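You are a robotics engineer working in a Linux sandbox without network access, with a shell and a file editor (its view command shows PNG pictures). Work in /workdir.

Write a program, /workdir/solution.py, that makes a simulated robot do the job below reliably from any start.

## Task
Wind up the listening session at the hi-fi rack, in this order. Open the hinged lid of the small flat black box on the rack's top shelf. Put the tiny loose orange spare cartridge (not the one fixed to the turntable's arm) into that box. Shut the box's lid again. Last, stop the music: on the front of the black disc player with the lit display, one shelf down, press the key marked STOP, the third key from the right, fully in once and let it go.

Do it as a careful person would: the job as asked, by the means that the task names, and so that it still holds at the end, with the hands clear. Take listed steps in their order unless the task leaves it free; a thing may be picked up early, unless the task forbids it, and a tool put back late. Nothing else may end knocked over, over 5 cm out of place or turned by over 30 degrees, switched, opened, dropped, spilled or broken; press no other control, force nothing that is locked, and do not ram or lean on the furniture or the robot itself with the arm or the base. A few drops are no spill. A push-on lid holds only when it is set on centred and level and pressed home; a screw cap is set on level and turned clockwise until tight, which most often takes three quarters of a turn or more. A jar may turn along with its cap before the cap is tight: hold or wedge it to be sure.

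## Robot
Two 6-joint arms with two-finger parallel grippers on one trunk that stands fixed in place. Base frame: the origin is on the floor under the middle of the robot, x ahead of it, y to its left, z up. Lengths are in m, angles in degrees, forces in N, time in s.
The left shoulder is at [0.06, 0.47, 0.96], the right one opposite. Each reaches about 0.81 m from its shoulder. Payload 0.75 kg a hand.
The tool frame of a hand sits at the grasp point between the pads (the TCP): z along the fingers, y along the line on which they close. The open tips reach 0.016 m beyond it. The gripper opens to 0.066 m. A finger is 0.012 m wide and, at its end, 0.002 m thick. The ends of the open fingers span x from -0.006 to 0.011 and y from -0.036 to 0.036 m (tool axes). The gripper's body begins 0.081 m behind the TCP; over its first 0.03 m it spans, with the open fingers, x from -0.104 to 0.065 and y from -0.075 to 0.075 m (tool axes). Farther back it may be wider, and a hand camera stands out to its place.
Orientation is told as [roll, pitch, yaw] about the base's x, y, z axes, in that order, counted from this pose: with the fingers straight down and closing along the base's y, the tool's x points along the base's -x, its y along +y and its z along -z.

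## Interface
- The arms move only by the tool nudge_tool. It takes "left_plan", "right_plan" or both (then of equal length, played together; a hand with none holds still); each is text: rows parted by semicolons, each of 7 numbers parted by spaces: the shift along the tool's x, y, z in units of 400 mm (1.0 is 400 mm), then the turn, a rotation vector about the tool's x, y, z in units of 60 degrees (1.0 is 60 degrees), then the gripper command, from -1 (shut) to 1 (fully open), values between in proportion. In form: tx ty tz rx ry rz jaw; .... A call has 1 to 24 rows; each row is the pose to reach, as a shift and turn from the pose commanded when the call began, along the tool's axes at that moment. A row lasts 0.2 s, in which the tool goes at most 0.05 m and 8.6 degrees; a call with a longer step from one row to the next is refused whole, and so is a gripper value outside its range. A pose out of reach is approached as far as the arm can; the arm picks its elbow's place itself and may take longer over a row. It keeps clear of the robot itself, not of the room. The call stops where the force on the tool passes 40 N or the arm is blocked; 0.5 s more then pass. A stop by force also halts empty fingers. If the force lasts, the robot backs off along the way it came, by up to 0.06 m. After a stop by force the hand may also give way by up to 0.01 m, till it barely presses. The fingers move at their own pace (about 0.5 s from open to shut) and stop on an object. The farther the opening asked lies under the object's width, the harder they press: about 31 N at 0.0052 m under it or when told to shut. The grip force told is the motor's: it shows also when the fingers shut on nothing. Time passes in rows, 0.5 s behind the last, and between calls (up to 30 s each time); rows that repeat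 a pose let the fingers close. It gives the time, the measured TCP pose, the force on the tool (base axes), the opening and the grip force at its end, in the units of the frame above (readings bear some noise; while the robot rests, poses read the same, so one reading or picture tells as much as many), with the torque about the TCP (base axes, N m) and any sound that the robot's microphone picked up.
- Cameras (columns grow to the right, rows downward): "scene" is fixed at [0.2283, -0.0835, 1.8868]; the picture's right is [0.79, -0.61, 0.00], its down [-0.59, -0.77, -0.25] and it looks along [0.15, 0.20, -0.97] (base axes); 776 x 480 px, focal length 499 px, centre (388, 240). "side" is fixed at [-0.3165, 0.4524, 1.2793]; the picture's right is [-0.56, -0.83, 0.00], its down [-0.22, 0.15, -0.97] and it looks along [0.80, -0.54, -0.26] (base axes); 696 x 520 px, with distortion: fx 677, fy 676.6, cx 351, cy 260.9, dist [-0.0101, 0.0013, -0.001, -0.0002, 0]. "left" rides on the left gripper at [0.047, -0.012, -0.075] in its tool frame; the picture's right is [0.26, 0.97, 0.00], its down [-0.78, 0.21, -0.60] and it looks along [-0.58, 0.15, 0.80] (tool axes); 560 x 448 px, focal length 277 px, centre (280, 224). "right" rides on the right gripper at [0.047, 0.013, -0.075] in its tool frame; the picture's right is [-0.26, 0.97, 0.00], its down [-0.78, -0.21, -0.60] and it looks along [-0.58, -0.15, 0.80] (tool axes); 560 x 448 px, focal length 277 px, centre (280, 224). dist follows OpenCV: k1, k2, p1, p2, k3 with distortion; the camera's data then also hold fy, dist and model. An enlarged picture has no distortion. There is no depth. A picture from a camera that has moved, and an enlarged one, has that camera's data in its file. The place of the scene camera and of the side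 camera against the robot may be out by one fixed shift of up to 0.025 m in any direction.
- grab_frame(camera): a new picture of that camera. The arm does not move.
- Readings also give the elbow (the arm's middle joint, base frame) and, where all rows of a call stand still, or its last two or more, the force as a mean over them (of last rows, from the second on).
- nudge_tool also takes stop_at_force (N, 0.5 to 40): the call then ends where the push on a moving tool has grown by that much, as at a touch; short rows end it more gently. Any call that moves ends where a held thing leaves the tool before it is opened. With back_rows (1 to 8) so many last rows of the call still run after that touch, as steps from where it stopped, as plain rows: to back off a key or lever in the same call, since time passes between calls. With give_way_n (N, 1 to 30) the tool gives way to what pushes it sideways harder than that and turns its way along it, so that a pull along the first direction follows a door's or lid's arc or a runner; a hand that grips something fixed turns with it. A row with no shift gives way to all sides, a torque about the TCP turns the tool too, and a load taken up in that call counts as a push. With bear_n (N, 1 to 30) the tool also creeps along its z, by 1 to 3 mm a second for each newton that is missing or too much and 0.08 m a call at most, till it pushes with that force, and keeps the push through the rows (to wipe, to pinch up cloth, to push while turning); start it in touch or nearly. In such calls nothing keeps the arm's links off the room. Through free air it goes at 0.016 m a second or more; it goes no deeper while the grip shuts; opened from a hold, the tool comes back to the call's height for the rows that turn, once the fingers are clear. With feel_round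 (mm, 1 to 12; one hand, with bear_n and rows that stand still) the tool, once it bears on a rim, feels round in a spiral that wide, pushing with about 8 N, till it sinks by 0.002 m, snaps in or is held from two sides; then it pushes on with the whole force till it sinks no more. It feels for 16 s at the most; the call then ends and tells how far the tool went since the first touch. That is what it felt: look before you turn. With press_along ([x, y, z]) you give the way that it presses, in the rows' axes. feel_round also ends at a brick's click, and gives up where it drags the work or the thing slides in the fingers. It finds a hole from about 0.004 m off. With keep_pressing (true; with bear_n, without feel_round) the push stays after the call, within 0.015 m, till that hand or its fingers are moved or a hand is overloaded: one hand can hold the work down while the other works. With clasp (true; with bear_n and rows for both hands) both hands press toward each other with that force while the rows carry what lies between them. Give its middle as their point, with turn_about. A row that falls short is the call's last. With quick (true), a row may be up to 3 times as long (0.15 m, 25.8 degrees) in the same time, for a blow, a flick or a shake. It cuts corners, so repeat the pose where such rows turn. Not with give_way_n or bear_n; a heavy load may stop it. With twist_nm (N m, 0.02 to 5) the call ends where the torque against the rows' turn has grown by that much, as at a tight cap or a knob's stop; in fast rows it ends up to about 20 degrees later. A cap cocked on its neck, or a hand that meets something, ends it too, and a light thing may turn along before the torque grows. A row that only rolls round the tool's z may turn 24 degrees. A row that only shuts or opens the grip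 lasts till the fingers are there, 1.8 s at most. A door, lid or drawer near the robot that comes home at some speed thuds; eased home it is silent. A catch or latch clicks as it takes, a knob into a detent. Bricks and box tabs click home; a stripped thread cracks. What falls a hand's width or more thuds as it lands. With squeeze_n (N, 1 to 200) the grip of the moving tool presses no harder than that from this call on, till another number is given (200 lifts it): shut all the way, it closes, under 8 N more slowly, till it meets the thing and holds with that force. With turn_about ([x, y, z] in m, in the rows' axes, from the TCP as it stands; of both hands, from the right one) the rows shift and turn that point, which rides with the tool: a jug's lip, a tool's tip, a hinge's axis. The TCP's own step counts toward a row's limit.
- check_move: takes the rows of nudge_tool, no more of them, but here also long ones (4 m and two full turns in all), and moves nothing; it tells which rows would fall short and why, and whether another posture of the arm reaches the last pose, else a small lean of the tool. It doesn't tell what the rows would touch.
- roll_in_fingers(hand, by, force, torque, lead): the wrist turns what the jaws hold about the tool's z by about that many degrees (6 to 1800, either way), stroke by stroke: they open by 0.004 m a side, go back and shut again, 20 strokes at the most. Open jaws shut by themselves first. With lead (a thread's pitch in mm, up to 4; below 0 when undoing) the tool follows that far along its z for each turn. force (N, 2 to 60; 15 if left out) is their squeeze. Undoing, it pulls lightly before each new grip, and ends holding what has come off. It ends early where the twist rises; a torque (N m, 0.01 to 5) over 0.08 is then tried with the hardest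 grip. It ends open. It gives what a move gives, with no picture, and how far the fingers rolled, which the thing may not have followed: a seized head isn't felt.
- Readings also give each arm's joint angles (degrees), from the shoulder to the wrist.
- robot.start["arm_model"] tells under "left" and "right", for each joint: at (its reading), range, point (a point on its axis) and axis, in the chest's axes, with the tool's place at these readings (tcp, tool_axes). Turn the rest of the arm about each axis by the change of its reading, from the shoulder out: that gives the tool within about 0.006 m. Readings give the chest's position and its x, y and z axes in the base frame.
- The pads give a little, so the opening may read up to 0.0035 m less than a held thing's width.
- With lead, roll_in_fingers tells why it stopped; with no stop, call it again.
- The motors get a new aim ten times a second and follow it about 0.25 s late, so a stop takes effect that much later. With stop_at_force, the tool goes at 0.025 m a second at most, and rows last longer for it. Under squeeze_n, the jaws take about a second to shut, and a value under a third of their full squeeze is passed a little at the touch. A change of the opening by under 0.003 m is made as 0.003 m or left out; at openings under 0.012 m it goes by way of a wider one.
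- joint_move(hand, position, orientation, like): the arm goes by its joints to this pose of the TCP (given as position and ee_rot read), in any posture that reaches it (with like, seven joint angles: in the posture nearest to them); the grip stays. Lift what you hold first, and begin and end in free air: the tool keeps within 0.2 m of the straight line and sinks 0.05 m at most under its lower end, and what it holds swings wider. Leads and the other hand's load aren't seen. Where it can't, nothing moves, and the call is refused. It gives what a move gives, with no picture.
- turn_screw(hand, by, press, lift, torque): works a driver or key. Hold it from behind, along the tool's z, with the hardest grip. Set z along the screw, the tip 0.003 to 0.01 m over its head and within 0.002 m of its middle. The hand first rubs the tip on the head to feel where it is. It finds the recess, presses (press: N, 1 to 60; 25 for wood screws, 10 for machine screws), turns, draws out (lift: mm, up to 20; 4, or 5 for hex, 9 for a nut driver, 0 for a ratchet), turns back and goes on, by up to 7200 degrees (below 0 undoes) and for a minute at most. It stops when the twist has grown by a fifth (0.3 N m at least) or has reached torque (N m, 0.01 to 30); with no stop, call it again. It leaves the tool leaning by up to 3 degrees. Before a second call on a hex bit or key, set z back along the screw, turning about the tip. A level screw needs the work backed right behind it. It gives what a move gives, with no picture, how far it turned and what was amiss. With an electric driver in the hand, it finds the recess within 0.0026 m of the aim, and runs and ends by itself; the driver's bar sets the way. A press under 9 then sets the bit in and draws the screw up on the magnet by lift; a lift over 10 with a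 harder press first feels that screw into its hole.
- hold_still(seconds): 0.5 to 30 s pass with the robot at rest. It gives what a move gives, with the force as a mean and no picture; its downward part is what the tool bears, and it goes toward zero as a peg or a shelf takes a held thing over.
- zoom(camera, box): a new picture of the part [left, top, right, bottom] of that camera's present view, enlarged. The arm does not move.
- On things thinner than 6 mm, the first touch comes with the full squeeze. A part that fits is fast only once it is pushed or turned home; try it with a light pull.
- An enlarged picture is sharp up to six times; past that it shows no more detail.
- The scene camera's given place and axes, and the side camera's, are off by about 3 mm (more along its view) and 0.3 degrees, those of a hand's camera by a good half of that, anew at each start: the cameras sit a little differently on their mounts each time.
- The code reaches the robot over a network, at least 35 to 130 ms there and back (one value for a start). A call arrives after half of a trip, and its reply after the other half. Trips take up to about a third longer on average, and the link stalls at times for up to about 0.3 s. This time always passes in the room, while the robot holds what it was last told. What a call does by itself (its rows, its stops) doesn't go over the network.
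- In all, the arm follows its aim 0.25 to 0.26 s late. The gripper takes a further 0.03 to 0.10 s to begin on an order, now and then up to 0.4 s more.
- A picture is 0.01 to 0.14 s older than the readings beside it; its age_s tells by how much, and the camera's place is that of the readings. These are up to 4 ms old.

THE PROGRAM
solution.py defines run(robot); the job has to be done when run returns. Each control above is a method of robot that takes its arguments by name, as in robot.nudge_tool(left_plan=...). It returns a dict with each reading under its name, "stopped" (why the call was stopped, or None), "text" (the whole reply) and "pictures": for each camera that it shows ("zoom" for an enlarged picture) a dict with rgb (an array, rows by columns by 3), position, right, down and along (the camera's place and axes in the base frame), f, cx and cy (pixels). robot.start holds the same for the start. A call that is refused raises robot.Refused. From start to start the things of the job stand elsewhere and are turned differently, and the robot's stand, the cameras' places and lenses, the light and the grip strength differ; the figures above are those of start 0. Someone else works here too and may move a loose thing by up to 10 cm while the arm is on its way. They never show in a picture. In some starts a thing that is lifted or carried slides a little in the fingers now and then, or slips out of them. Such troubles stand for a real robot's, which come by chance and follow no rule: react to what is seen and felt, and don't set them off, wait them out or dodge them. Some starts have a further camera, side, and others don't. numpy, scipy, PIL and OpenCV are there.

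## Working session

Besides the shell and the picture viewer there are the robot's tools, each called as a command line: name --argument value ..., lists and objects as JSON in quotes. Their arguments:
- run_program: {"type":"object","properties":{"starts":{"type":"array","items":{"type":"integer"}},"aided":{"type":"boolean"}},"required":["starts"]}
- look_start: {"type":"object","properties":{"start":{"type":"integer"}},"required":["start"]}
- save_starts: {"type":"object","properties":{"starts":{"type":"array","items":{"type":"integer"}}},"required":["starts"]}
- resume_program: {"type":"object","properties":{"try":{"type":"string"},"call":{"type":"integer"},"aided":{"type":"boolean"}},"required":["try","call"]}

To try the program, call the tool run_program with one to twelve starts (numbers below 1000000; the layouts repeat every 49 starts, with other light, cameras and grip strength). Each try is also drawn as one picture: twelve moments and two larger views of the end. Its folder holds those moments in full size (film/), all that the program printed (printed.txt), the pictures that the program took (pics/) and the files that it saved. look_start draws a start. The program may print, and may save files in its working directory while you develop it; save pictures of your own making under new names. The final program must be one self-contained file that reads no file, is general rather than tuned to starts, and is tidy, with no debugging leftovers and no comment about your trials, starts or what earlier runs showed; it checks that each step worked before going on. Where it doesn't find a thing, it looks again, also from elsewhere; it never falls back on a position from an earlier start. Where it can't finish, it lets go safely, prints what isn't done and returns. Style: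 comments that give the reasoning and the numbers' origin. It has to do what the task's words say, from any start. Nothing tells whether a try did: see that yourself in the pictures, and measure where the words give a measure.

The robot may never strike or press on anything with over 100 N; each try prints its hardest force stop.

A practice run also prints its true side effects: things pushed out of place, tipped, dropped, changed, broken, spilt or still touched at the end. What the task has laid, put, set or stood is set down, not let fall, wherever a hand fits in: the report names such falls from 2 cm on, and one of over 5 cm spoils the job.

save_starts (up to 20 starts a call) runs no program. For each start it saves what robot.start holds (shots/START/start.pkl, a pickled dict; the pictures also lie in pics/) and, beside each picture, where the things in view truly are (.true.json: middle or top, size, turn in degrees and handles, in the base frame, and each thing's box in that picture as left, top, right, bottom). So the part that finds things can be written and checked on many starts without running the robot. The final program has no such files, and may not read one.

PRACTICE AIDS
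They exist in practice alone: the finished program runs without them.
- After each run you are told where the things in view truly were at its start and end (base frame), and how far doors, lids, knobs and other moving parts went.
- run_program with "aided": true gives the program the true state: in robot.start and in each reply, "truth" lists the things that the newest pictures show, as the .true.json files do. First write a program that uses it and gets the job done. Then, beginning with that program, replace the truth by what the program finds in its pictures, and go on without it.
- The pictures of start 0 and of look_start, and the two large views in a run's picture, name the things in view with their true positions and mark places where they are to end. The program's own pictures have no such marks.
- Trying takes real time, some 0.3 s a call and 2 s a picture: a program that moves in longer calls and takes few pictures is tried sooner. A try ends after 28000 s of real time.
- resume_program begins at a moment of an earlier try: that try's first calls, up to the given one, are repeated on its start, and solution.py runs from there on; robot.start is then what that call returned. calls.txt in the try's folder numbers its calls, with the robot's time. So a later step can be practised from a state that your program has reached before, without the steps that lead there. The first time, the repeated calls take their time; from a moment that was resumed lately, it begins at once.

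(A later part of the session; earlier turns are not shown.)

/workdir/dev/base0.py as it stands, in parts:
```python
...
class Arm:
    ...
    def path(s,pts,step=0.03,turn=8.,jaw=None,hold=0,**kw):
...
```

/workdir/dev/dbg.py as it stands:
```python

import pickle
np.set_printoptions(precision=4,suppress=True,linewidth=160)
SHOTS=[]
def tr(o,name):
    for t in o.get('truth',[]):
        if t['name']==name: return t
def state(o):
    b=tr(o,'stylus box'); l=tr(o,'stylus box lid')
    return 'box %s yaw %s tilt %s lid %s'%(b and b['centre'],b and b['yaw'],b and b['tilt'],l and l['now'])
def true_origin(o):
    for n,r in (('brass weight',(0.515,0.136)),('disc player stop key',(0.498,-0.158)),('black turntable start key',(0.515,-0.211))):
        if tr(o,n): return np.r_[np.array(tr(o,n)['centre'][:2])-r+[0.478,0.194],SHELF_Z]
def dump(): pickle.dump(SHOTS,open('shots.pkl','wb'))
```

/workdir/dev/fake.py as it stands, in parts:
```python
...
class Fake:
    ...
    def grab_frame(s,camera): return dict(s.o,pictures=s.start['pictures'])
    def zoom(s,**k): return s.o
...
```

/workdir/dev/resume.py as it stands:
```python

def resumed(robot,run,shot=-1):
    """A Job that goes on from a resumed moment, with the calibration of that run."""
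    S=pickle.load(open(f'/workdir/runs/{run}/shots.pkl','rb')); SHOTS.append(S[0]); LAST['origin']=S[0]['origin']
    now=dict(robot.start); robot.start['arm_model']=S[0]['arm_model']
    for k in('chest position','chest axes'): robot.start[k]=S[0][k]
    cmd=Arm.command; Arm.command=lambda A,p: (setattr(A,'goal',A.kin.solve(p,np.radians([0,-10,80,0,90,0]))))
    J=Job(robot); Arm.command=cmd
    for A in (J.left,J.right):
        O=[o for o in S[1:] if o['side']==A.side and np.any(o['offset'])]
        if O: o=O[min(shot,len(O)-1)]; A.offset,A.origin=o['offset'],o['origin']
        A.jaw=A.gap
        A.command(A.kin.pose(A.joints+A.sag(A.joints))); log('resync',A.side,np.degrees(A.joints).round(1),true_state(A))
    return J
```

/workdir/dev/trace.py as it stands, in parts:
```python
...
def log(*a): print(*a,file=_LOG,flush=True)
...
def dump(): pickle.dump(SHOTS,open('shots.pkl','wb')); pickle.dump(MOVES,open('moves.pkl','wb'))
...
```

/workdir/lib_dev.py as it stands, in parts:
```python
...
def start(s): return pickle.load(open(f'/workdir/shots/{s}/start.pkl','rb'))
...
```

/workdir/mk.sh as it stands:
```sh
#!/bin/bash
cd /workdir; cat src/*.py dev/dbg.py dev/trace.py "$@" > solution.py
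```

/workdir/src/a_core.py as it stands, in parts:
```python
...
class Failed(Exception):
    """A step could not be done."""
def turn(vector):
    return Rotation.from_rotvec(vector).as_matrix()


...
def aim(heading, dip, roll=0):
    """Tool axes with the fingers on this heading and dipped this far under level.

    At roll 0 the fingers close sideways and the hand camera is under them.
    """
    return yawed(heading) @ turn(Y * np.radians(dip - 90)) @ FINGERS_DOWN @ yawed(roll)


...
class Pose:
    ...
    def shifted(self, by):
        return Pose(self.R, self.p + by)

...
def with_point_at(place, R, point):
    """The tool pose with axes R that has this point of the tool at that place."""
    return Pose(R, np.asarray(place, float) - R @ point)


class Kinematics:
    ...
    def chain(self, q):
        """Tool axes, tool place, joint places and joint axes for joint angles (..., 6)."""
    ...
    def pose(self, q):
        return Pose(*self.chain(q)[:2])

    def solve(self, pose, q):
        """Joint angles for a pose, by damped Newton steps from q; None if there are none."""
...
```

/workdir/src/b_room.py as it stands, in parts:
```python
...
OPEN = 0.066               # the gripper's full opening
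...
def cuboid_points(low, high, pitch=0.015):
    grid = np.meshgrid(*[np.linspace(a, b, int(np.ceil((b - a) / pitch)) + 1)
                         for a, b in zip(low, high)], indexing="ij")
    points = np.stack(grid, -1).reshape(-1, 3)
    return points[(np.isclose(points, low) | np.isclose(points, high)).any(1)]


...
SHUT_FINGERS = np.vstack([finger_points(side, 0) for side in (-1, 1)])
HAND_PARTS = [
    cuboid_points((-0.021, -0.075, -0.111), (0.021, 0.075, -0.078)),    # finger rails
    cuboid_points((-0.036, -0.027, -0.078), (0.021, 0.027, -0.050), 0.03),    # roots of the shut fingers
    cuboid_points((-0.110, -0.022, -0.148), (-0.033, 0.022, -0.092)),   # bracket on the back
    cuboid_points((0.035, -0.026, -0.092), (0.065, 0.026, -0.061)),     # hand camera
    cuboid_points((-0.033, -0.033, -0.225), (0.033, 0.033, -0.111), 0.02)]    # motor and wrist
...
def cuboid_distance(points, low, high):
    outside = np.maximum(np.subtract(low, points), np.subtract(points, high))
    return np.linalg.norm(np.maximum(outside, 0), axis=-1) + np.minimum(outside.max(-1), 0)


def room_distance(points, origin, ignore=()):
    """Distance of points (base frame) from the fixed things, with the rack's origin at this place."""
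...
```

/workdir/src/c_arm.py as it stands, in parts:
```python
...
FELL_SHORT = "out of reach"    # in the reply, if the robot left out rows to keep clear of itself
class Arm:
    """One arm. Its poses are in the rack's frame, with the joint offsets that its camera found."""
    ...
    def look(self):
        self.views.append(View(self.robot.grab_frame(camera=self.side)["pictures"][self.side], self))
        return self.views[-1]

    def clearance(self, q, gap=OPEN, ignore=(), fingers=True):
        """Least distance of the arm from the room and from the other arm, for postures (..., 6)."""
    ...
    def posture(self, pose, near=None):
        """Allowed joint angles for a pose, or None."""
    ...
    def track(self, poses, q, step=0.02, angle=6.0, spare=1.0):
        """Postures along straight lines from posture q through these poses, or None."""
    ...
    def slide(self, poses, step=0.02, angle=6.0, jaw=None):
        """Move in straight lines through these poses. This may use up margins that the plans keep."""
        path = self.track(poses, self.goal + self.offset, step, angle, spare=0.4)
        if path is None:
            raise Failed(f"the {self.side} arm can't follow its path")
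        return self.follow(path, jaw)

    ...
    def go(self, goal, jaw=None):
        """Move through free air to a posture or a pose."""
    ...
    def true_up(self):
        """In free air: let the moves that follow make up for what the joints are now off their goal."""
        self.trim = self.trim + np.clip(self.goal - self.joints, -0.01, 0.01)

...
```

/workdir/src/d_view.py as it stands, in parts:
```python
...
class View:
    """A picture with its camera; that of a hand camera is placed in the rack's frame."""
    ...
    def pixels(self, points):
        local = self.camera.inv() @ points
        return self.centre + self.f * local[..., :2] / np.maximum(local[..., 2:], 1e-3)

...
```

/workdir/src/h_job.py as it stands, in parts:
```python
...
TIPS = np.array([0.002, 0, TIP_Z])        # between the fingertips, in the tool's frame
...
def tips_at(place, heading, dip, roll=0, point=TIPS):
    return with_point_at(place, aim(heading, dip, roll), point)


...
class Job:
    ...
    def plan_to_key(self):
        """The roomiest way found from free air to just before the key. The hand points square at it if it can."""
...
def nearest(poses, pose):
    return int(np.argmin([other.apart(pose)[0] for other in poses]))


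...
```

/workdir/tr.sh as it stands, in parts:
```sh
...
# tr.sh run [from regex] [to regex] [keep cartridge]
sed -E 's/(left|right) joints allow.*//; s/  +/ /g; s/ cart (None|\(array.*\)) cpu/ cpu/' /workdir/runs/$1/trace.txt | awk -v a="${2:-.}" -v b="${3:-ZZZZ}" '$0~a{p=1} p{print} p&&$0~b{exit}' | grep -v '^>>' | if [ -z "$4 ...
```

```bash
cd /workdir && grep -h "CAL right" runs/076_start116/trace.txt runs/076_start119/trace.txt runs/076_start103/trace.txt; cat > dev/o_slot.py <<'PY'
import sys,pickle,glob
exec(''.join(open(f).read() for f in sorted(glob.glob('/workdir/src/*.py'))))
np.set_printoptions(precision=4,suppress=True,linewidth=160)
def load(run):
    S=pickle.load(open(f'/workdir/runs/{run}/shots.pkl','rb'))
    class Rb: start=S[0]
    cmd=Arm.command; Arm.command=lambda A,p: (setattr(A,'goal',A.kin.solve(p,np.radians([0,-10,80,0,90,0]))))
    J=Job(Rb); Arm.command=cmd
    for A in (J.left,J.right):
        o=[o for o in S[1:] if o['side']==A.side and np.any(o['offset'])][-1]; A.offset,A.origin=o['offset'],o['origin']; A.joints=A.goal
    return J,S
if __name__=='__main__':
    J,S=load(sys.argv[1]); A=J.right; way=J.plan_to_key(); q=A.posture(way[0])
    allp=['shelf','pillars',"turntable's feet",'plinth','cover','player','fir cones on it','left speaker','right speaker',"robot's table"]
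    for i,P in enumerate(way):
        q=A.track([P],q)[-1]; z=P.R[:,2]
        if i<24: continue
        read=A.kin.pose(q-A.offset)
        t=min(cuboid_distance(read@part,(-1,-0.6,0.772),(0.178,0.6,0.836)).min() for part in HAND_PARTS)
        print(i,np.round(P@TIPS*1000),'dip %.0f'%np.degrees(np.arctan2(-z[2],z[0])),'table %.1f (as read %.1f)'%(1000*A.clearance(q,0,[n for n in allp if n!="robot's table"]),t*1000),'shelf %.1f'%(1000*A.clearance(q,0,[n for n in allp if n!='shelf'])),np.degrees(q).round())
PY
python3 dev/o_slot.py 076_start116
```

```text
CAL right 6 [ 0.69 -0.02 -0.02 -2.    0.92  2.57] [-2.5 -2.5 -1.5] 0.24350375178962083
CAL right 6 [-0.17 -0.01 -0.01  0.56  0.48  1.27] [-3.5  1.  -2.5] 0.20864722664509722
CAL right 6 [ 0.75  0.06  0.06 -2.24  1.28 -1.05] [-4.  -3.5 -1. ] 0.32660114635045895
24 [ -86. -240. -100.] dip 73 table 16.3 (as read 16.8) shelf 13.7 [ 73.  25. 110. -25.  42.   1.]
25 [ -91. -240. -108.] dip 76 table 13.9 (as read 14.4) shelf 7.2 [ 72.  26. 110. -20.  41.  -3.]
26 [ -98. -240. -115.] dip 79 table 11.1 (as read 12.3) shelf 7.0 [ 71.  27. 110. -15.  41.  -8.]
27 [-102. -240. -121.] dip 82 table 9.3 (as read 10.7) shelf 6.4 [ 70.  28. 109. -12.  41. -11.]
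28 [-107. -240. -126.] dip 85 table 8.1 (as read 9.8) shelf 5.8 [ 69.  29. 109.  -7.  41. -16.]
29 [-112. -240. -132.] dip 88 table 6.5 (as read 8.5) shelf 5.9 [ 68.  30. 108.  -2.  42. -20.]
30 [-116. -240. -136.] dip 91 table 5.6 (as read 7.3) shelf 4.2 [ 68.  31. 108.   2.  42. -24.]
31 [-124. -240. -140.] dip 96 table 3.5 (as read 6.0) shelf 2.2 [ 66.  32. 107.   7.  44. -29.]
32 [-129. -240. -141.] dip 100 table 3.3 (as read 6.1) shelf 3.0 [ 65.  33. 106.  12.  47. -34.]
33 [-130. -240. -140.] dip 103 table 6.4 (as read 9.4) shelf 7.9 [ 64.  34. 104.  16.  49. -38.]
34 [-129. -240. -140.] dip 106 table 10.2 (as read 11.4) shelf 8.6 [ 62.  34. 103.  18.  51. -40.]
35 [-124. -240. -142.] dip 106 table 10.6 (as read 12.8) shelf 10.9 [ 62.  35. 102.  18.  52. -41.]
36 [-117. -240. -145.] dip 105 table 10.3 (as read 10.4) shelf 9.5 [ 61.  36. 102.  17.  51. -41.]
37 [-106. -240. -147.] dip 102 table 7.0 (as read 9.0) shelf 5.9 [ 61.  36. 102.  14.  49. -39.]
38 [ -94. -240. -148.] dip 99 table 5.1 (as read 5.3) shelf 3.0 [ 61.  35. 102.  10.  47. -36.]
39 [ -83. -240. -150.] dip 96 table -0.4 (as read 2.1) shelf 1.2 [ 61.  35. 102.   7.  46. -34.]
40 [ -75. -240. -154.] dip 92 table 1.6 (as read 4.5) shelf 1.2 [ 62.  36. 102.   3.  43. -30.]
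41 [ -67. -240. -158.] dip 89 table 3.8 (as read 6.7) shelf 1.8 [ 62.  36. 103.  -2.  41. -26.]
42 [ -63. -240. -165.] dip 88 table 4.4 (as read 7.4) shelf 1.8 [ 63.  37. 103.  -3.  39. -25.]
43 [ -56. -240. -169.] dip 84 table 4.1 (as read 7.1) shelf 3.1 [ 63.  37. 104.  -9.  37. -20.]
44 [ -47. -240. -172.] dip 80 table 4.9 (as read 7.7) shelf 4.6 [ 64.  38. 104. -15.  35. -14.]
45 [ -40. -240. -176.] dip 77 table 6.0 (as read 8.6) shelf 5.9 [ 65.  38. 105. -22.  33.  -7.]
46 [ -34. -240. -179.] dip 74 table 7.3 (as read 9.7) shelf 7.8 [ 65.  39. 105. -27.  32.  -2.]
47 [ -27. -240. -183.] dip 71 table 8.8 (as read 11.0) shelf 11.0 [ 66.  40. 105. -34.  32.   4.]
48 [ -20. -240. -185.] dip 68 table 10.0 (as read 12.0) shelf 13.5 [ 66.  41. 105. -42.  31.  12.]
49 [ -13. -240. -188.] dip 64 table 11.1 (as read 12.9) shelf 14.7 [ 67.  42. 106. -50.  32.  20.]
50 [  -7. -240. -189.] dip 60 table 12.5 (as read 14.0) shelf 15.6 [ 68.  43. 106. -58.  33.  28.]
51 [  -1. -240. -186.] dip 55 table 5.8 (as read 12.4) shelf 12.5 [ 69.  44. 107. -67.  36.  37.]
52 [  -1. -354. -186.] dip 55 table 5.8 (as read 11.7) shelf 12.5 [ 61.  36. 130. -98.  31.  66.]
```

```bash
cd /workdir && grep -n "" runs/076_start119/calls.txt | sed -n '150,156p' | cut -c1-60; cat > dev/p74.py <<'PY'
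VAR=dict(first=-0.004,up=0.0015,n=2,step=0.008)
def thread(self, way):
    arm, stops, first, shift = self.right, 0, 0, VAR['first']
    while first < len(way) - 1:
        stopped = arm.slide([pose.shifted(shift * X) for pose in way[first:-1][:VAR['n']]], step=VAR['step'], angle=4)
        log('   shift %.1f at %d'%(shift*1000,first))
        if not stopped:
            first += VAR['n']; shift = max(shift - VAR['up'], VAR['first'])
            continue
        stops += 1
        if stops > 12:
            raise Failed("the hand doesn't get under the shelf")
        shift += VAR['up'] if stopped == FELL_SHORT else -0.0025
        first = max(nearest(way, arm.pose), 0)
    arm.slide(way[-1:], step=0.008)
Job.thread=thread
def run(robot):
    x=robot.start['clock']; RUN={311:'076_start116',347:'076_start119',317:'076_start103',346:'076_start119'}[int(x)]
    J=resumed(robot,RUN); A=J.right; way=J.plan_to_key(); A.go(way[0],jaw=0); A.true_up(); J.thread(way)
    for l in open('trace.txt'):
        if 'leant' in l or 'STOP' in l: print(l[17:62],l.split('|')[-1][20:].strip())
    print(A.reply['clock'])
PY
./mk.sh dev/resume.py dev/p74.py
```

```text
150:150 347.2 s nudge_tool
151:151 348.8 s nudge_tool
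152:152 350.6 s nudge_tool
153:153 352.4 s nudge_tool
154:154 354.2 s nudge_tool
155:155 355.8 s nudge_tool
156:156 357.4 s nudge_tool
```

resume_program --try "076_start116" --call 141 --aided true

```text
start 116: the program ran to its end; ended at 364 s after 35 calls; force stops 0; side effects: none; picture: runs/077_start116/film.png
truly, at the start (base frame, m): stylus box lid middle [0.329, 0.195, 0.916], turned to -0.0 degrees (shut 0.0, open 105.0); spare cartridge middle [0.304, -0.178, 0.893], turned -159.0 degrees; stylus box middle [0.33, 0.195, 0.899], turned -90.0 degrees; disc player stop key middle [0.348, -0.208, 0.701], slid to -0.0 (shut 0.0, open 0.002); brass weight middle [0.365, 0.086, 0.986], turned -90.0 degrees; black turntable start key middle [0.365, -0.261, 0.98], slid to -0.0 (shut 0.0, open 0.002); black turntable speed key middle [0.365, -0.221, 0.98], slid to -0.0 (shut 0.0, open 0.002); record middle [0.54, -0.046, 0.995], turned -90.0 degrees; black turntable platter middle [0.54, -0.046, 0.981], turned to -0.0 degrees (shut 0.0, open 360.0); turntable lid middle [0.521, -0.096, 1.028], turned to -0.0 degrees (shut 0.0, open 75.0); black turntable cue lever middle [0.582, -0.276, 0.985], turned to -0.0 degrees (shut 0.0, open 50.0); fir cone middle [0.401, -0.828, 0.967], turned -96.0 degrees; black turntable middle [0.527, -0.096, 0.952], turned -90.0 degrees; black turntable arm tube middle [0.636, -0.246, 1.022], turned to -0.1 degrees (shut 0.0, open 14.0); black turntable tonearm middle [0.643, -0.246, 1.016], turned to -0.0 degrees (shut 0.0, open 51.0)
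truly, at the end (base frame, m): stylus box lid middle [0.331, 0.192, 0.916], turned to -0.0 degrees (shut 0.0, open 105.0); spare cartridge middle [0.319, 0.199, 0.899], turned -17.0 degrees; stylus box middle [0.332, 0.192, 0.899], turned -88.0 degrees; disc player stop key middle [0.348, -0.208, 0.701], slid to -0.0 (shut 0.0, open 0.002); disc player pause key middle [0.348, -0.17, 0.701], slid to -0.0 (shut 0.0, open 0.002); disc player back key middle [0.348, -0.248, 0.701], slid to -0.0 (shut 0.0, open 0.002); disc player next key middle [0.348, -0.284, 0.701], slid to -0.0 (shut 0.0, open 0.002); disc player play key middle [0.348, -0.13, 0.701], slid to -0.0 (shut 0.0, open 0.002); fir cone middle [0.4, -0.19, 0.789], turned -88.0 degrees; disc player open key middle [0.348, -0.08, 0.701], slid to -0.0 (shut 0.0, open 0.002); red ornament middle [0.35, -0.349, 0.649], turned -90.0 degrees; disc player middle [0.525, -0.1, 0.698], turned -90.0 degrees; disc tray middle [0.441, 0.025, 0.726], slid to 0.0 (shut 0.0, open 0.15); black turntable speed key middle [0.365, -0.221, 0.98], slid to -0.0 (shut 0.0, open 0.002); black turntable start key middle [0.365, -0.261, 0.98], slid to -0.0 (shut 0.0, open 0.002); audio converter middle [0.475, -0.102, 0.439], turned -90.0 degrees
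truly, parts that move: stylus box lid turns from 0 (shut) to 105 (open) degrees: -0 at the start, -0 to 90 on the way, -0 at the end; disc player stop key slides from 0 (shut) to 2 (open) mm: -0 at the start, -0 to -0 on the way, -0 at the end; black turntable start key slides from 0 (shut) to 2 (open) mm: -0 at the start, -0 to -0 on the way, -0 at the end; black turntable speed key slides from 0 (shut) to 2 (open) mm: -0 at the start, -0 to -0 on the way, -0 at the end; black turntable platter turns from 0 (shut) to 360 (open) degrees: -0 at the start, -0 to -0 on the way, 0 at the end; turntable lid turns from 0 (shut) to 75 (open) degrees: -0 at the start, -0 to -0 on the way, -0 at the end; black turntable cue lever turns from 0 (shut) to 50 (open) degrees: -0 at the start, -0 to -0 on the way, -0 at the end; black turntable arm tube turns from 0 (shut) to 14 (open) degrees: -0.1 at the start, -0.1 to -0.1 on the way, -0.1 at the end
r n5  t348 tip -92 -238 -148 h179 d83 g0 f 0  the right wrist leant on something, up to 8 N
r n5  t350 tip -91 -238 -148 h176 d84 g0 f 2  STOP out of reach
r n4  t352 tip -90 -239 -148 h179 d83 g0 f 2  STOP out of reach the right wrist leant on something, up to 5 N
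r n4  t353 tip -87 -239 -149 h178 d84 g0 f 1  the right wrist leant on something, up to 15 N
r n4  t354 tip -68 -240 -155 h5 d88 g0 f 1 1  the right wrist leant on something, up to 22 N
r n3  t355 tip -60 -240 -169 h1 d84 g0 f 2 2  the right wrist leant on something, up to 22 N
364.4
```

```bash
cd /workdir && sed -E 's/\| box[^h]*lid -?0.0//; s/\| c [-0-9 ]*y[-0-9]* t[0-9]+//' runs/077_start116/trace.txt | tail -42 | cut -c1-170
```

```text
   shift -4.0 at 16
thread:1701      r n4  t334 tip -91 -240 -60 h0 d73 g0 f 0 2 6   
   shift -4.0 at 18
thread:1701      r n4  t335 tip -90 -241 -76 h0 d72 g0 f 0 0 5   
   shift -4.0 at 20
thread:1701      r n5  t337 tip -90 -240 -93 h0 d72 g0 f 1 2 7   
   shift -4.0 at 22
thread:1701      r n5  t339 tip -96 -237 -108 h2 d75 g0 f -4 -11 4   
   shift -4.0 at 24
thread:1701      r n4  t340 tip -105 -238 -120 h4 d81 g0 f -3 -7 6   
   shift -4.0 at 26
thread:1701      r n3  t341 tip -116 -239 -131 h4 d88 g0 f -5 -10 3   
   shift -4.0 at 28
thread:1701      r n4  t343 tip -128 -239 -140 h177 d84 g0 f -5 -11 4   
   shift -4.0 at 30
thread:1701      r n4  t344 tip -134 -238 -140 h179 d76 g0 f -5 -9 3   
   shift -4.0 at 32
thread:1701      r n3  t345 tip -128 -238 -142 h178 d74 g0 f -7 -11 4   
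   shift -4.0 at 34
thread:1701      r n4  t346 tip -108 -238 -145 h178 d78 g0 f -1 -2 -2   
   shift -4.0 at 36
thread:1701      r n5  t348 tip -92 -238 -148 h179 d83 g0 f 0 2 7   the right wrist leant on something, up to 8 N
   shift -4.0 at 38
thread:1701      r n5  t350 tip -91 -238 -148 h176 d84 g0 f 2 3 2   STOP out of reach 
   shift -4.0 at 40
thread:1701      r n4  t352 tip -90 -239 -148 h179 d83 g0 f 2 2 0   STOP out of reach the right wrist leant on something, up to 5 N
   shift -2.5 at 38
thread:1701      r n4  t353 tip -87 -239 -149 h178 d84 g0 f 1 6 5   the right wrist leant on something, up to 15 N
   shift -1.0 at 38
thread:1701      r n4  t354 tip -68 -240 -155 h5 d88 g0 f 1 1 8   the right wrist leant on something, up to 22 N
   shift -2.5 at 40
thread:1701      r n3  t355 tip -60 -240 -169 h1 d84 g0 f 2 2 5   the right wrist leant on something, up to 22 N
   shift -4.0 at 42
thread:1701      r n4  t357 tip -44 -240 -175 h0 d76 g0 f 2 3 6   
   shift -4.0 at 44
thread:1701      r n3  t358 tip -31 -241 -183 h0 d71 g0 f 1 1 4   
   shift -4.0 at 46
thread:1701      r n3  t359 tip -17 -240 -188 h0 d63 g0 f 1 2 3   
   shift -4.0 at 48
thread:1701      r n4  t361 tip -5 -240 -186 h0 d55 g0 f 1 1 4   
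   shift -4.0 at 50
thread:1711      r n16 t364 tip -3 -354 -188 h0 d55 g0 f 2 8 -12   
```

```bash
cd /workdir && python3 - <<'PY'
import pickle,numpy as np
S=pickle.load(open('runs/076_start116/shots.pkl','rb')); m=S[0]['arm_model']['right']
for k in m: print(k,np.round(np.array(m[k]),3).tolist())
print(S[0]['pictures'].keys())
PY
cat > dev/p75.py <<'PY'
def run(robot):
    J=resumed(robot,'076_start116'); A=J.right; L=J.left; way=J.plan_to_key(); A.go(way[0],jaw=0); A.true_up()
    A.slide([p.shifted(-0.002*X) for p in way[:38]],step=0.008,angle=4)
    W=A.pose@(-0.16*Z); print(W, np.degrees(A.q))
    v=View(robot.grab_frame(camera='scene')['pictures']['scene']); u,w=v.pixels(W+LAST['origin']); robot.zoom(camera='scene',box=[int(u-80),int(w-55),int(u+80),int(w+55)])
    for place,h,d in (((-0.10,-0.04,0.06),-85,25),((-0.10,-0.03,0.13),-85,45),((-0.10,0.0,0.10),-80,35)):
        q=L.posture(tips_at(place,h,d))
        if q is not None:
            try: L.go(q,jaw=OPEN); vv=L.look(); print('looked',place,vv.pixels(W))
            except Failed as e: print(e)
    dump()
PY
./mk.sh dev/resume.py dev/p75.py
```

```text
at [-0.03, -19.24, 0.0, 90.68, 0.04, 108.9, -0.2]
range [[-175.0, 175.0], [-104.0, 70.0], [0.0, 0.0], [2.0, 178.0], [-175.0, 175.0], [-105.0, 126.0], [-175.0, 175.0]]
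point [[0.06, -0.47, -0.048], [0.06, -0.47, 0.0], [0.06, -0.47, 0.0], [0.017, -0.47, 0.303], [0.207, -0.47, 0.366], [0.302, -0.47, 0.398], [0.301, -0.47, 0.294]]
axis [[0.0, 0.0, 1.0], [0.0, 1.0, 0.0], [0.0, 0.0, 0.0], [0.0, 1.0, 0.0], [0.948, -0.0, 0.318], [0.0, 1.0, 0.001], [-0.006, 0.001, -1.0]]Traceback (most recent call last):
    return bound(*args, **kwds)
numpy._core._exceptions._UFuncOutputCastingError: Cannot cast ufunc 'multiply' output from dtype('float64') to dtype('bool') with casting rule 'same_kind'

During handling of the above exception, another exception occurred:

Traceback (most recent call last):
  File "<stdin>", line 3, in <module>
numpy._core._exceptions._UFuncOutputCastingError: Cannot cast ufunc 'multiply' output from dtype('float64') to dtype('bool') with casting rule 'same_kind'
```

resume_program --try "076_start116" --call 141 --aided true

```text
start 116: the program ran to its end; ended at 351 s after 15 calls; force stops 0; side effects: none; picture: runs/078_start116/film.png
truly, at the start (base frame, m): stylus box lid middle [0.329, 0.195, 0.916], turned to -0.0 degrees (shut 0.0, open 105.0); spare cartridge middle [0.304, -0.178, 0.893], turned -159.0 degrees; stylus box middle [0.33, 0.195, 0.899], turned -90.0 degrees; disc player stop key middle [0.348, -0.208, 0.701], slid to -0.0 (shut 0.0, open 0.002); brass weight middle [0.365, 0.086, 0.986], turned -90.0 degrees; black turntable start key middle [0.365, -0.261, 0.98], slid to -0.0 (shut 0.0, open 0.002); black turntable speed key middle [0.365, -0.221, 0.98], slid to -0.0 (shut 0.0, open 0.002); record middle [0.54, -0.046, 0.995], turned -90.0 degrees; black turntable platter middle [0.54, -0.046, 0.981], turned to -0.0 degrees (shut 0.0, open 360.0); turntable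 lid middle [0.521, -0.096, 1.028], turned to -0.0 degrees (shut 0.0, open 75.0); black turntable cue lever middle [0.582, -0.276, 0.985], turned to -0.0 degrees (shut 0.0, open 50.0); fir cone middle [0.401, -0.828, 0.967], turned -96.0 degrees; black turntable middle [0.527, -0.096, 0.952], turned -90.0 degrees; black turntable arm tube middle [0.636, -0.246, 1.022], turned to -0.1 degrees (shut 0.0, open 14.0); black turntable tonearm middle [0.643, -0.246, 1.016], turned to -0.0 degrees (shut 0.0, open 51.0)
truly, at the end (base frame, m): stylus box lid middle [0.331, 0.192, 0.916], turned to -0.0 degrees (shut 0.0, open 105.0); stylus box middle [0.332, 0.192, 0.899], turned -88.0 degrees; disc player stop key middle [0.348, -0.208, 0.701], slid to -0.0 (shut 0.0, open 0.002); disc player open key middle [0.348, -0.08, 0.701], slid to -0.0 (shut 0.0, open 0.002); disc player play key middle [0.348, -0.13, 0.701], slid to -0.0 (shut 0.0, open 0.002); disc player pause key middle [0.348, -0.17, 0.701], slid to -0.0 (shut 0.0, open 0.002); brass weight middle [0.365, 0.086, 0.986], turned -90.0 degrees; fir cone middle [0.4, -0.19, 0.789], turned -88.0 degrees; disc player back key middle [0.348, -0.248, 0.701], slid to -0.0 (shut 0.0, open 0.002); disc player next key middle [0.348, -0.284, 0.701], slid to -0.0 (shut 0.0, open 0.002); black turntable speed key middle [0.365, -0.221, 0.98], slid to -0.0 (shut 0.0, open 0.002); disc player middle [0.525, -0.1, 0.698], turned -90.0 degrees; red ornament middle [0.35, -0.349, 0.649], turned -90.0 degrees; black turntable start key middle [0.365, -0.261, 0.98], slid to -0.0 (shut 0.0, open 0.002); black turntable middle [0.527, -0.096, 0.952], turned -90.0 degrees; record middle [0.54, -0.046, 0.995], turned -90.0 degrees
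truly, parts that move: stylus box lid turns from 0 (shut) to 105 (open) degrees: -0 at the start, -0 to -0 on the way, -0 at the end; disc player stop key slides from 0 (shut) to 2 (open) mm: -0 at the start, -0 to -0 on the way, -0 at the end; black turntable start key slides from 0 (shut) to 2 (open) mm: -0 at the start, -0 to -0 on the way, -0 at the end; black turntable speed key slides from 0 (shut) to 2 (open) mm: -0 at the start, -0 to -0 on the way, -0 at the end; black turntable platter turns from 0 (shut) to 360 (open) degrees: -0 at the start, -0 to -0 on the way, 0 at the end; turntable lid turns from 0 (shut) to 75 (open) degrees: -0 at the start, -0 to -0 on the way, -0 at the end; black turntable cue lever turns from 0 (shut) to 50 (open) degrees: -0 at the start, -0 to -0 on the way, -0 at the end; black turntable arm tube turns from 0 (shut) to 14 (open) degrees: -0.1 at the start, -0.1 to -0.1 on the way, -0.1 at the end
[-0.0706 -0.2377  0.0291] [ 61.4399  34.9124 102.1028  13.9891  49.0944 -38.436 ]
looked (-0.1, -0.04, 0.06) [277.0478 147.0469]
looked (-0.1, -0.03, 0.13) [273.6512 153.52  ]
looked (-0.1, 0.0, 0.1) [254.6266 145.2783]
```

```bash
cd /workdir && ls runs/078_start116/pics | tail -12; python3 - <<'PY'
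import glob,cv2,numpy as np
fs=sorted(glob.glob('runs/078_start116/pics/*zoom*.png'))[-1:]+sorted(glob.glob('runs/078_start116/pics/*left.png'))[-3:]
ims=[]
for f in fs:
    im=cv2.imread(f); 
    if 'left' in f: im=im[40:300,110:460]
    im=cv2.resize(im,(700,520),interpolation=cv2.INTER_CUBIC); im=(255*(im/255.)**0.55).astype(np.uint8); ims.append(im)
cv2.imwrite('pics/wrist.png',np.vstack([np.hstack(ims[:2]),np.hstack(ims[2:])]))
PY
```

```text
184_scene.json
184_scene.png
185_zoom.json
185_zoom.png
188_left.json
188_left.png
190_left.json
190_left.png
192_left.json
192_left.png
```

View /workdir/pics/wrist.png

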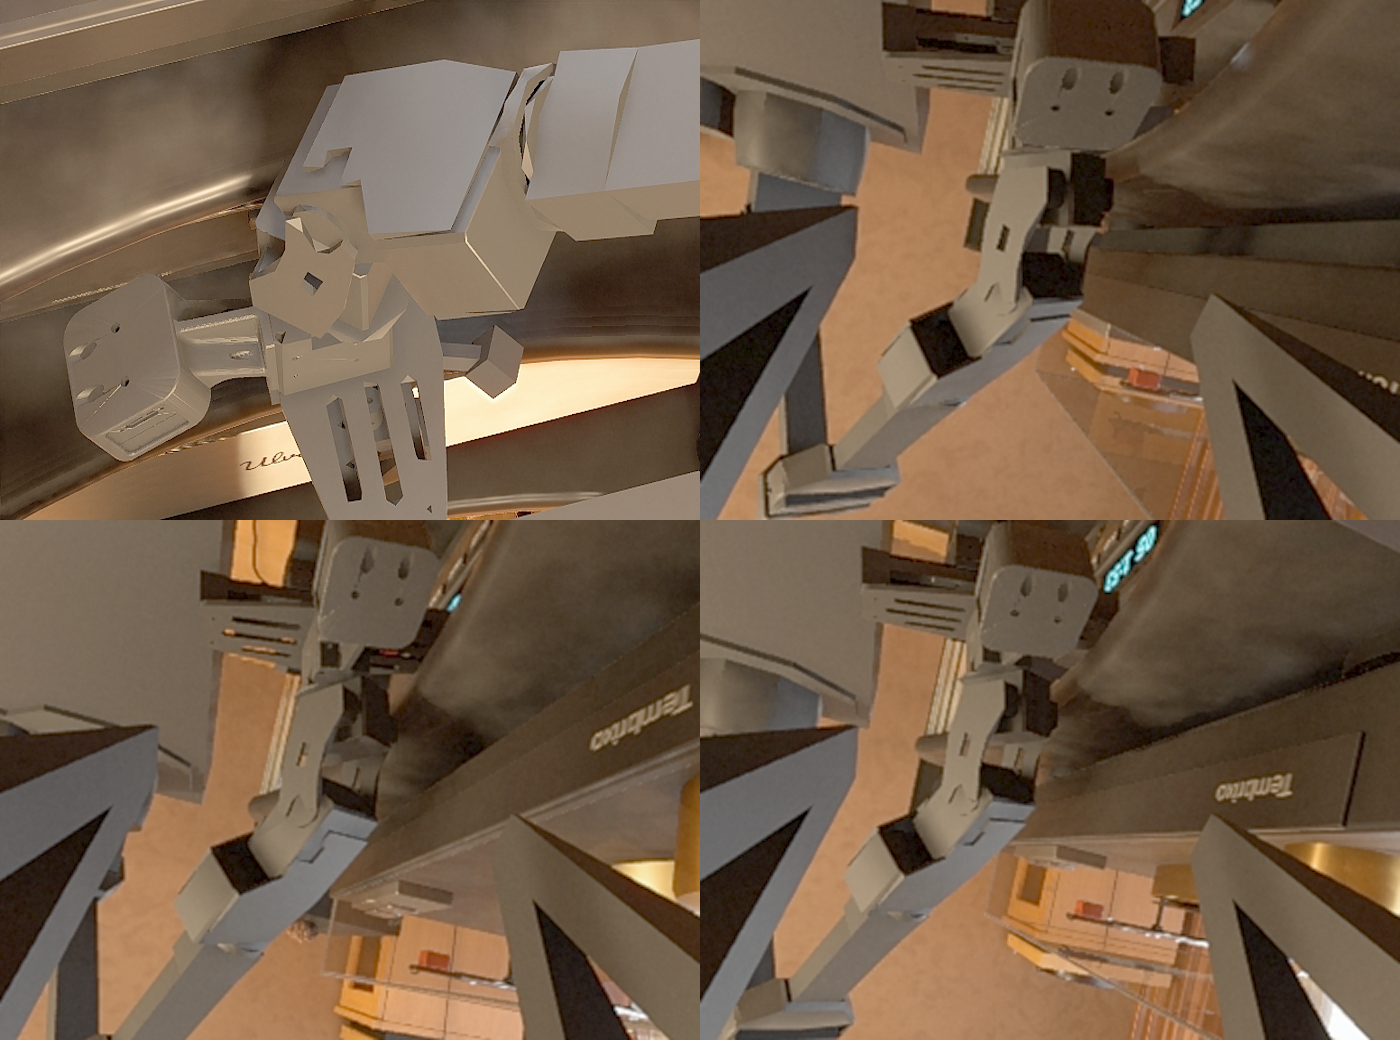

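```bash
cd /workdir && cat > dev/o_slot2.py <<'PY'
import sys; sys.path.insert(0,'/workdir/dev')
from o_slot import *
from scipy import ndimage
J,S=load(sys.argv[1]); A=J.right; A.origin=np.r_[S[0]['origin']]
rails=np.array([0,0,-0.095]); pitch=0.001
xs,zs=np.arange(-0.13,-0.02,pitch),np.arange(-0.13,0.03,pitch)
PAD=240
XS,ZS=np.arange(-PAD,len(xs)+PAD)*pitch+xs[0],np.arange(-PAD,len(zs)+PAD)*pitch+zs[0]
plane=np.stack(np.meshgrid(XS,[-0.24],ZS,indexing='ij'),-1)[:,0]
dist=np.float32(room_distance(plane+A.origin,A.origin))
def Rof(dip,phi,psi): return turn(Y*np.radians(dip-90))@turn(X*np.radians(phi))@aim(0,90,-90+psi)
H=float(sys.argv[2]) if len(sys.argv)>2 else 0.030
block=cuboid_points((-H,-H,-0.18),(H,H,-0.111),0.1)
def room(dip,phi,psi):
    R=Rof(dip,phi,psi); q=A.posture(with_point_at([-0.075,-0.24,-0.05],R,rails),np.radians([61,35,102,5,45,-30]))
    if q is None: return np.full((len(xs),len(zs)),-1,np.float32),None
    ax=A.kin.chain(q)[3][4]; Rb=np.c_[np.cross(ax,R[:,2]),ax,R[:,2]]
    pts=[(part-rails)@R.T for part in HAND_PARTS[:4]+[SHUT_FINGERS]]+[(block-rails)@Rb.T]
    out=np.full((len(xs),len(zs)),1,np.float32)
    for p in pts:
        h=cv2.convexHull(np.float32(p[:,[0,2]]/pitch))[:,0]
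        for a,b in zip(h,np.roll(h,-1,0)):
            for u,v in np.round(np.linspace(a,b,int(np.linalg.norm(b-a)/1.5)+2)).astype(int):
                np.minimum(out,dist[PAD+u:PAD+u+len(xs),PAD+v:PAD+v+len(zs)],out=out)
    return out,np.degrees(q)
dips=np.arange(60,125,2)
def bottleneck(G):
    lo,hi=-0.02,0.02
    for _ in range(9):
        m=(lo+hi)/2; L,_n=ndimage.label(G>m)
        ok=len((set(np.unique(L[...,-1]))&set(np.unique(L[...,0])))-{0})>0
        lo,hi=(m,hi) if ok else (lo,m)
    return lo*2000
for psi in (0,):
    Gs=[]
    for phi in range(-40,51,10):
        rs=[room(d,phi,psi) for d in dips]; G=np.array([r[0] for r in rs]); Gs.append(G); q=rs[15][1]
        print('psi',psi,'phi',phi,'slack %.1f'%bottleneck(G),None if q is None else q.round(),flush=True)
    print('free phi: %.1f'%bottleneck(np.array(Gs)))
PY
time python3 dev/o_slot2.py 076_start116
```

```text
psi 0 phi -40 slack -8.1 [ 66.  47.  85. -15.  85. -17.]
psi 0 phi -30 slack -8.1 [ 66.  44.  90. -12.  74. -18.]
psi 0 phi -20 slack -6.1 [ 65.  41.  94.  -9.  63. -20.]
psi 0 phi -10 slack -4.1 [ 64.  38.  99.  -6.  52. -22.]
psi 0 phi 0 slack -4.1 [ 63.  36. 103.  -0.  41. -27.]
psi 0 phi 10 slack -6.1 [ 61.  34. 107.  10.  30. -36.]
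psi 0 phi 20 slack -6.1 [ 60.  33. 111.  29.  21. -56.]
psi 0 phi 30 slack -2.0 [ 59.  33. 114.  67.  16. -94.]
psi 0 phi 40 slack -8.1 [  58.   33.  117.  106.   21. -133.]
psi 0 phi 50 slack -10.2 [  57.   35.  119.  125.   31. -152.]
free phi: -2.0
real	0m5.062s
user	0m5.025s
sys	0m0.209s
```

```bash
cd /workdir && python3 - <<'PY'
s=open('dev/o_slot2.py').read()
s=s[:s.index('for psi in (0,)')]+'''
GG=[]
for psi in range(-40,41,10):
    Gs=[np.array([room(d,phi,psi)[0] for d in dips]) for phi in range(-20,31,10)]; GG.append(Gs)
    print('psi',psi,*['%5.1f'%bottleneck(G) for G in Gs],flush=True)
print('free: %.1f'%bottleneck(np.array(GG)))
'''
open('dev/o_slot3.py','w').write(s)
PY
time python3 dev/o_slot3.py 076_start116
```

```text
psi -40 -12.0 -10.2  -8.1  -8.1 -12.0 -12.0
psi -30  -8.1  -4.1  -4.1  -8.1 -10.2  -8.1
psi -20  -8.1  -4.1  -4.1  -8.1 -10.2  -6.1
psi -10  -6.1  -6.1  -4.1  -6.1  -6.1  -4.1
psi 0  -6.1  -4.1  -4.1  -6.1  -6.1  -2.0
psi 10  -8.1  -6.1  -4.1  -6.1  -6.1  -6.1
psi 20 -10.2 -14.1 -18.1 -18.1 -16.1 -18.1
psi 30 -12.0 -16.1 -20.2 -26.1 -26.1 -26.1
psi 40 -16.1 -20.2 -26.1 -26.1 -22.0 -22.0
free: -2.0
real	0m26.275s
user	0m25.805s
sys	0m0.640s
```

```bash
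cd /workdir && cat > dev/p76.py <<'PY'
VAR=dict(H=0.041,first=-0.003,up=0.001,n=2,step=0.004,bias=0.0)
def fine_way(arm,way):
    rails=np.array([0,0,-0.095]); pitch=0.001; PAD=240
    xs,zs=np.arange(-0.13,-0.02,pitch),np.arange(-0.13,0.04,pitch)
    XS,ZS=np.arange(-PAD,len(xs)+PAD)*pitch+xs[0],np.arange(-PAD,len(zs)+PAD)*pitch+zs[0]
    plane=np.stack(np.meshgrid(XS,[-0.24],ZS,indexing='ij'),-1)[:,0]
    dist=np.float32(room_distance(plane+arm.origin,arm.origin)); dips=np.arange(52,120,1.0); G=[]; H=VAR['H']
    roll=-90
    for d in dips:
        R=aim(0,d,roll); out=np.full((len(xs),len(zs)),1,np.float32)
        for part in HAND_PARTS[:4]+[SHUT_FINGERS,cuboid_points((-H,-H,-0.18),(H,H,-0.111),0.1)]:
            h=cv2.convexHull(np.float32(((part-rails)@R.T)[:,[0,2]]/pitch))[:,0]
            for a,b in zip(h,np.roll(h,-1,0)):
                for u,v in np.round(np.linspace(a,b,int(np.linalg.norm(b-a)/1.5)+2)).astype(int):
                    np.minimum(out,dist[PAD+u:PAD+u+len(xs),PAD+v:PAD+v+len(zs)],out=out)
        G.append(out)
    cost=np.exp(-np.clip(G,-0.02,0.012)/0.0015)
    nodes=np.arange(cost.size).reshape(cost.shape)
    a,b=(np.concatenate([np.delete(nodes,end,axis).ravel() for axis in range(3)]) for end in (0,-1))
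    graph=coo_matrix((cost.flat[a]+cost.flat[b],(a,b)),shape=(cost.size,cost.size))
    def node(P):
        x,_,z=P@rails; d=np.degrees(np.arctan2(-P.R[2,2],P.R[0,2])); return nodes[np.abs(dips-d).argmin(),np.abs(xs-x).argmin(),np.abs(zs-z).argmin()]
    total,before=dijkstra(graph,directed=False,indices=node(way[-2]),return_predecessors=True)
    path=[node(way[20])]
    while before[path[-1]]>=0: path.append(before[path[-1]])
    i,j,k=np.unravel_index(np.pad(path,3,'edge'),cost.shape)
    steps=[np.convolve(v,np.ones(7)/7,'valid')[::7] for v in (dips[i],xs[j],zs[k])]
    log('room',np.round(np.array(G)[i,j,k][3:-3][::7]*1000))
    return way[:20]+[with_point_at([x,-0.24,z],aim(0,d,roll),rails) for d,x,z in zip(*steps)]+way[-2:]
def thread(self, way):
    arm, stops, first, shift = self.right, 0, 20, VAR['first']
    arm.slide(way[:20],step=0.008)
    while first < len(way) - 1:
        stopped = arm.slide([pose.shifted(shift * X) for pose in way[first:-1][:VAR['n']]], step=VAR['step'], angle=4)
        log('   shift %.1f at %d aim'%(shift*1000,first),np.round(way[first:-1][:VAR['n']][-1]@TIPS*1000))
        if not stopped:
            first += VAR['n']; shift = max(shift - VAR['up'], VAR['first'])
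            continue
        stops += 1
        if stops > 12:
            raise Failed("the hand doesn't get under the shelf")
        shift += VAR['up'] if stopped == FELL_SHORT else -0.0025
        first = max(nearest(way, arm.pose), 0)
    arm.slide(way[-1:], step=0.008)
Job.thread=thread
def run(robot):
    x=robot.start['clock']; RUN={311:'076_start116',347:'076_start119',317:'076_start103',346:'076_start119'}[int(x)]
    J=resumed(robot,RUN); A=J.right; way=J.plan_to_key(); way=fine_way(A,way); A.go(way[0],jaw=0); A.true_up(); J.thread(way)
    print(A.reply['clock'])
PY
./mk.sh dev/resume.py dev/p76.py
```

```text
(no output)
```

resume_program --try "076_start116" --call 141 --aided true

```text
start 116: the program ran to its end; ended at 375 s after 34 calls; force stops 0; side effects: none; picture: runs/079_start116/film.png
truly, at the start (base frame, m): stylus box lid middle [0.329, 0.195, 0.916], turned to -0.0 degrees (shut 0.0, open 105.0); spare cartridge middle [0.304, -0.178, 0.893], turned -159.0 degrees; stylus box middle [0.33, 0.195, 0.899], turned -90.0 degrees; disc player stop key middle [0.348, -0.208, 0.701], slid to -0.0 (shut 0.0, open 0.002); brass weight middle [0.365, 0.086, 0.986], turned -90.0 degrees; black turntable start key middle [0.365, -0.261, 0.98], slid to -0.0 (shut 0.0, open 0.002); black turntable speed key middle [0.365, -0.221, 0.98], slid to -0.0 (shut 0.0, open 0.002); record middle [0.54, -0.046, 0.995], turned -90.0 degrees; black turntable platter middle [0.54, -0.046, 0.981], turned to -0.0 degrees (shut 0.0, open 360.0); turntable lid middle [0.521, -0.096, 1.028], turned to -0.0 degrees (shut 0.0, open 75.0); black turntable cue lever middle [0.582, -0.276, 0.985], turned to -0.0 degrees (shut 0.0,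 open 50.0); fir cone middle [0.401, -0.828, 0.967], turned -96.0 degrees; black turntable middle [0.527, -0.096, 0.952], turned -90.0 degrees; black turntable arm tube middle [0.636, -0.246, 1.022], turned to -0.1 degrees (shut 0.0, open 14.0); black turntable tonearm middle [0.643, -0.246, 1.016], turned to -0.0 degrees (shut 0.0, open 51.0)
truly, at the end (base frame, m): stylus box lid middle [0.331, 0.192, 0.916], turned to -0.0 degrees (shut 0.0, open 105.0); stylus box middle [0.332, 0.192, 0.899], turned -88.0 degrees; disc player stop key middle [0.348, -0.208, 0.701], slid to -0.0 (shut 0.0, open 0.002); disc player back key middle [0.348, -0.248, 0.701], slid to -0.0 (shut 0.0, open 0.002); disc player pause key middle [0.348, -0.17, 0.701], slid to -0.0 (shut 0.0, open 0.002); disc player next key middle [0.348, -0.284, 0.701], slid to -0.0 (shut 0.0, open 0.002); disc player play key middle [0.348, -0.13, 0.701], slid to -0.0 (shut 0.0, open 0.002); fir cone middle [0.4, -0.19, 0.789], turned -88.0 degrees; disc player open key middle [0.348, -0.08, 0.701], slid to -0.0 (shut 0.0, open 0.002); red ornament middle [0.35, -0.349, 0.649], turned -90.0 degrees; disc player middle [0.525, -0.1, 0.698], turned -90.0 degrees; disc tray middle [0.441, 0.025, 0.726], slid to 0.0 (shut 0.0, open 0.15); black turntable speed key middle [0.365, -0.221, 0.98], slid to -0.0 (shut 0.0, open 0.002); black turntable start key middle [0.365, -0.261, 0.98], slid to -0.0 (shut 0.0, open 0.002); audio converter middle [0.475, -0.102, 0.439], turned -90.0 degrees; black turntable middle [0.527, -0.096, 0.952], turned -90.0 degrees
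truly, parts that move: stylus box lid turns from 0 (shut) to 105 (open) degrees: -0 at the start, -0 to -0 on the way, -0 at the end; disc player stop key slides from 0 (shut) to 2 (open) mm: -0 at the start, -0 to -0 on the way, -0 at the end; black turntable start key slides from 0 (shut) to 2 (open) mm: -0 at the start, -0 to -0 on the way, -0 at the end; black turntable speed key slides from 0 (shut) to 2 (open) mm: -0 at the start, -0 to -0 on the way, -0 at the end; black turntable platter turns from 0 (shut) to 360 (open) degrees: -0 at the start, -0 to -0 on the way, 0 at the end; turntable lid turns from 0 (shut) to 75 (open) degrees: -0 at the start, -0 to -0 on the way, -0 at the end; black turntable cue lever turns from 0 (shut) to 50 (open) degrees: -0 at the start, -0 to -0 on the way, -0 at the end; black turntable arm tube turns from 0 (shut) to 14 (open) degrees: -0.1 at the start, -0.1 to -0.1 on the way, -0.1 at the end
375.0
```

```bash
cd /workdir && sed -E 's/\| box[^h]*lid -?0.0//; s/\| c [-0-9 ]*y[-0-9]* t[0-9]+//; s/^thread:[0-9]+ +//' runs/079_start116/trace.txt | tail -n +3 | awk '/^   shift/{printf "%s\n",$0;next}{printf "%s ",$0}' | sed -E 's/  +/ /g' | cut -c1-190
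```

```text
room [35. 30. 26. 22. 17. 13. 10. 9. 8. 7. 7. 6. 6. 6. 4. 2. 4. 6. 9. 9. 7. 5. 3. 0. -2. -2. -1. 0. 0. 0. 1. 2. 3. 4. 6. 8. 9. 11. 12. 13. 12. 6.] run:1744 r n2 t323 tip -86 -240 90 h0 d73 g
r n5 t334 tip -93 -243 -88 h0 d75 g0 f 0 2 7 shift -3.0 at 22 aim [ -91. -242. -88.]
r n5 t336 tip -95 -243 -101 h0 d75 g0 f 0 2 6 shift -3.0 at 24 aim [ -92. -242. -101.]
r n5 t338 tip -99 -241 -112 h1 d76 g0 f -4 -10 6 shift -3.0 at 26 aim [ -95. -242. -113.]
r n5 t339 tip -106 -241 -120 h1 d82 g0 f -5 -12 2 shift -3.0 at 28 aim [-103. -242. -121.]
r n5 t341 tip -112 -240 -129 h4 d86 g0 f -5 -9 5 shift -3.0 at 30 aim [-108. -242. -130.]
r n5 t342 tip -120 -241 -136 h167 d88 g0 f -3 -7 3 shift -3.0 at 32 aim [-117. -242. -137.]
r n5 t344 tip -130 -241 -142 h-179 d82 g0 f -6 -11 4 shift -3.0 at 34 aim [-126. -242. -142.]
r n3 t345 tip -133 -240 -141 h178 d76 g0 f -6 -10 4 shift -3.0 at 36 aim [-130. -242. -141.]
r n4 t346 tip -128 -240 -141 h177 d74 g0 f -7 -10 3 shift -3.0 at 38 aim [-125. -242. -142.]
r n5 t348 tip -111 -241 -146 h179 d79 g0 f -3 -7 6 shift -3.0 at 40 aim [-110. -242. -146.]
r n6 t350 tip -96 -241 -147 h179 d83 g0 f 3 8 -1 shift -3.0 at 42 aim [ -92. -242. -148.]
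r n6 t352 tip -85 -237 -143 h157 d87 g0 f -5 -7 0 STOP out of reach shift -3.0 at 44 aim [ -75. -242. -151.]
r n5 t354 tip -87 -238 -145 h172 d86 g0 f 3 4 1 STOP out of reach shift -2.0 at 44 aim [ -75. -242. -151.]
r n6 t356 tip -90 -239 -145 h173 d85 g0 f 2 3 0 STOP out of reach shift -1.0 at 43 aim [ -83. -242. -149.]
r n6 t357 tip -81 -240 -146 h177 d86 g0 f -5 -9 4 shift 0.0 at 43 aim [ -83. -242. -149.]
r n5 t359 tip -72 -242 -155 h1 d88 g0 f 2 2 5 shift -1.0 at 45 aim [ -71. -242. -156.]
r n5 t360 tip -62 -242 -163 h0 d83 g0 f 1 1 4 shift -2.0 at 47 aim [ -60. -242. -163.]
r n5 t362 tip -52 -242 -169 h0 d79 g0 f 1 1 5 shift -3.0 at 49 aim [ -48. -242. -168.]
r n5 t364 tip -39 -242 -173 h0 d73 g0 f 1 3 5 shift -3.0 at 51 aim [ -37. -242. -173.]
r n5 t365 tip -31 -243 -179 h0 d69 g0 f 1 0 5 shift -3.0 at 53 aim [ -27. -242. -178.]
r n5 t367 tip -21 -242 -183 h0 d65 g0 f -1 -4 5 shift -3.0 at 55 aim [ -17. -242. -183.]
r n5 t368 tip -12 -240 -187 h0 d61 g0 f -4 -11 5 shift -3.0 at 57 aim [ -8. -242. -187.]
r n5 t370 tip -1 -242 -189 h0 d58 g0 f 1 1 4 shift -3.0 at 59 aim [ 3. -242. -189.]
r n4 t371 tip -4 -240 -186 h0 d55 g0 f 1 0 1 shift -3.0 at 61 aim [ -1. -240. -186.]
r n16 t375 tip -2 -355 -189 h0 d55 g0 f 2 8 -12 
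```

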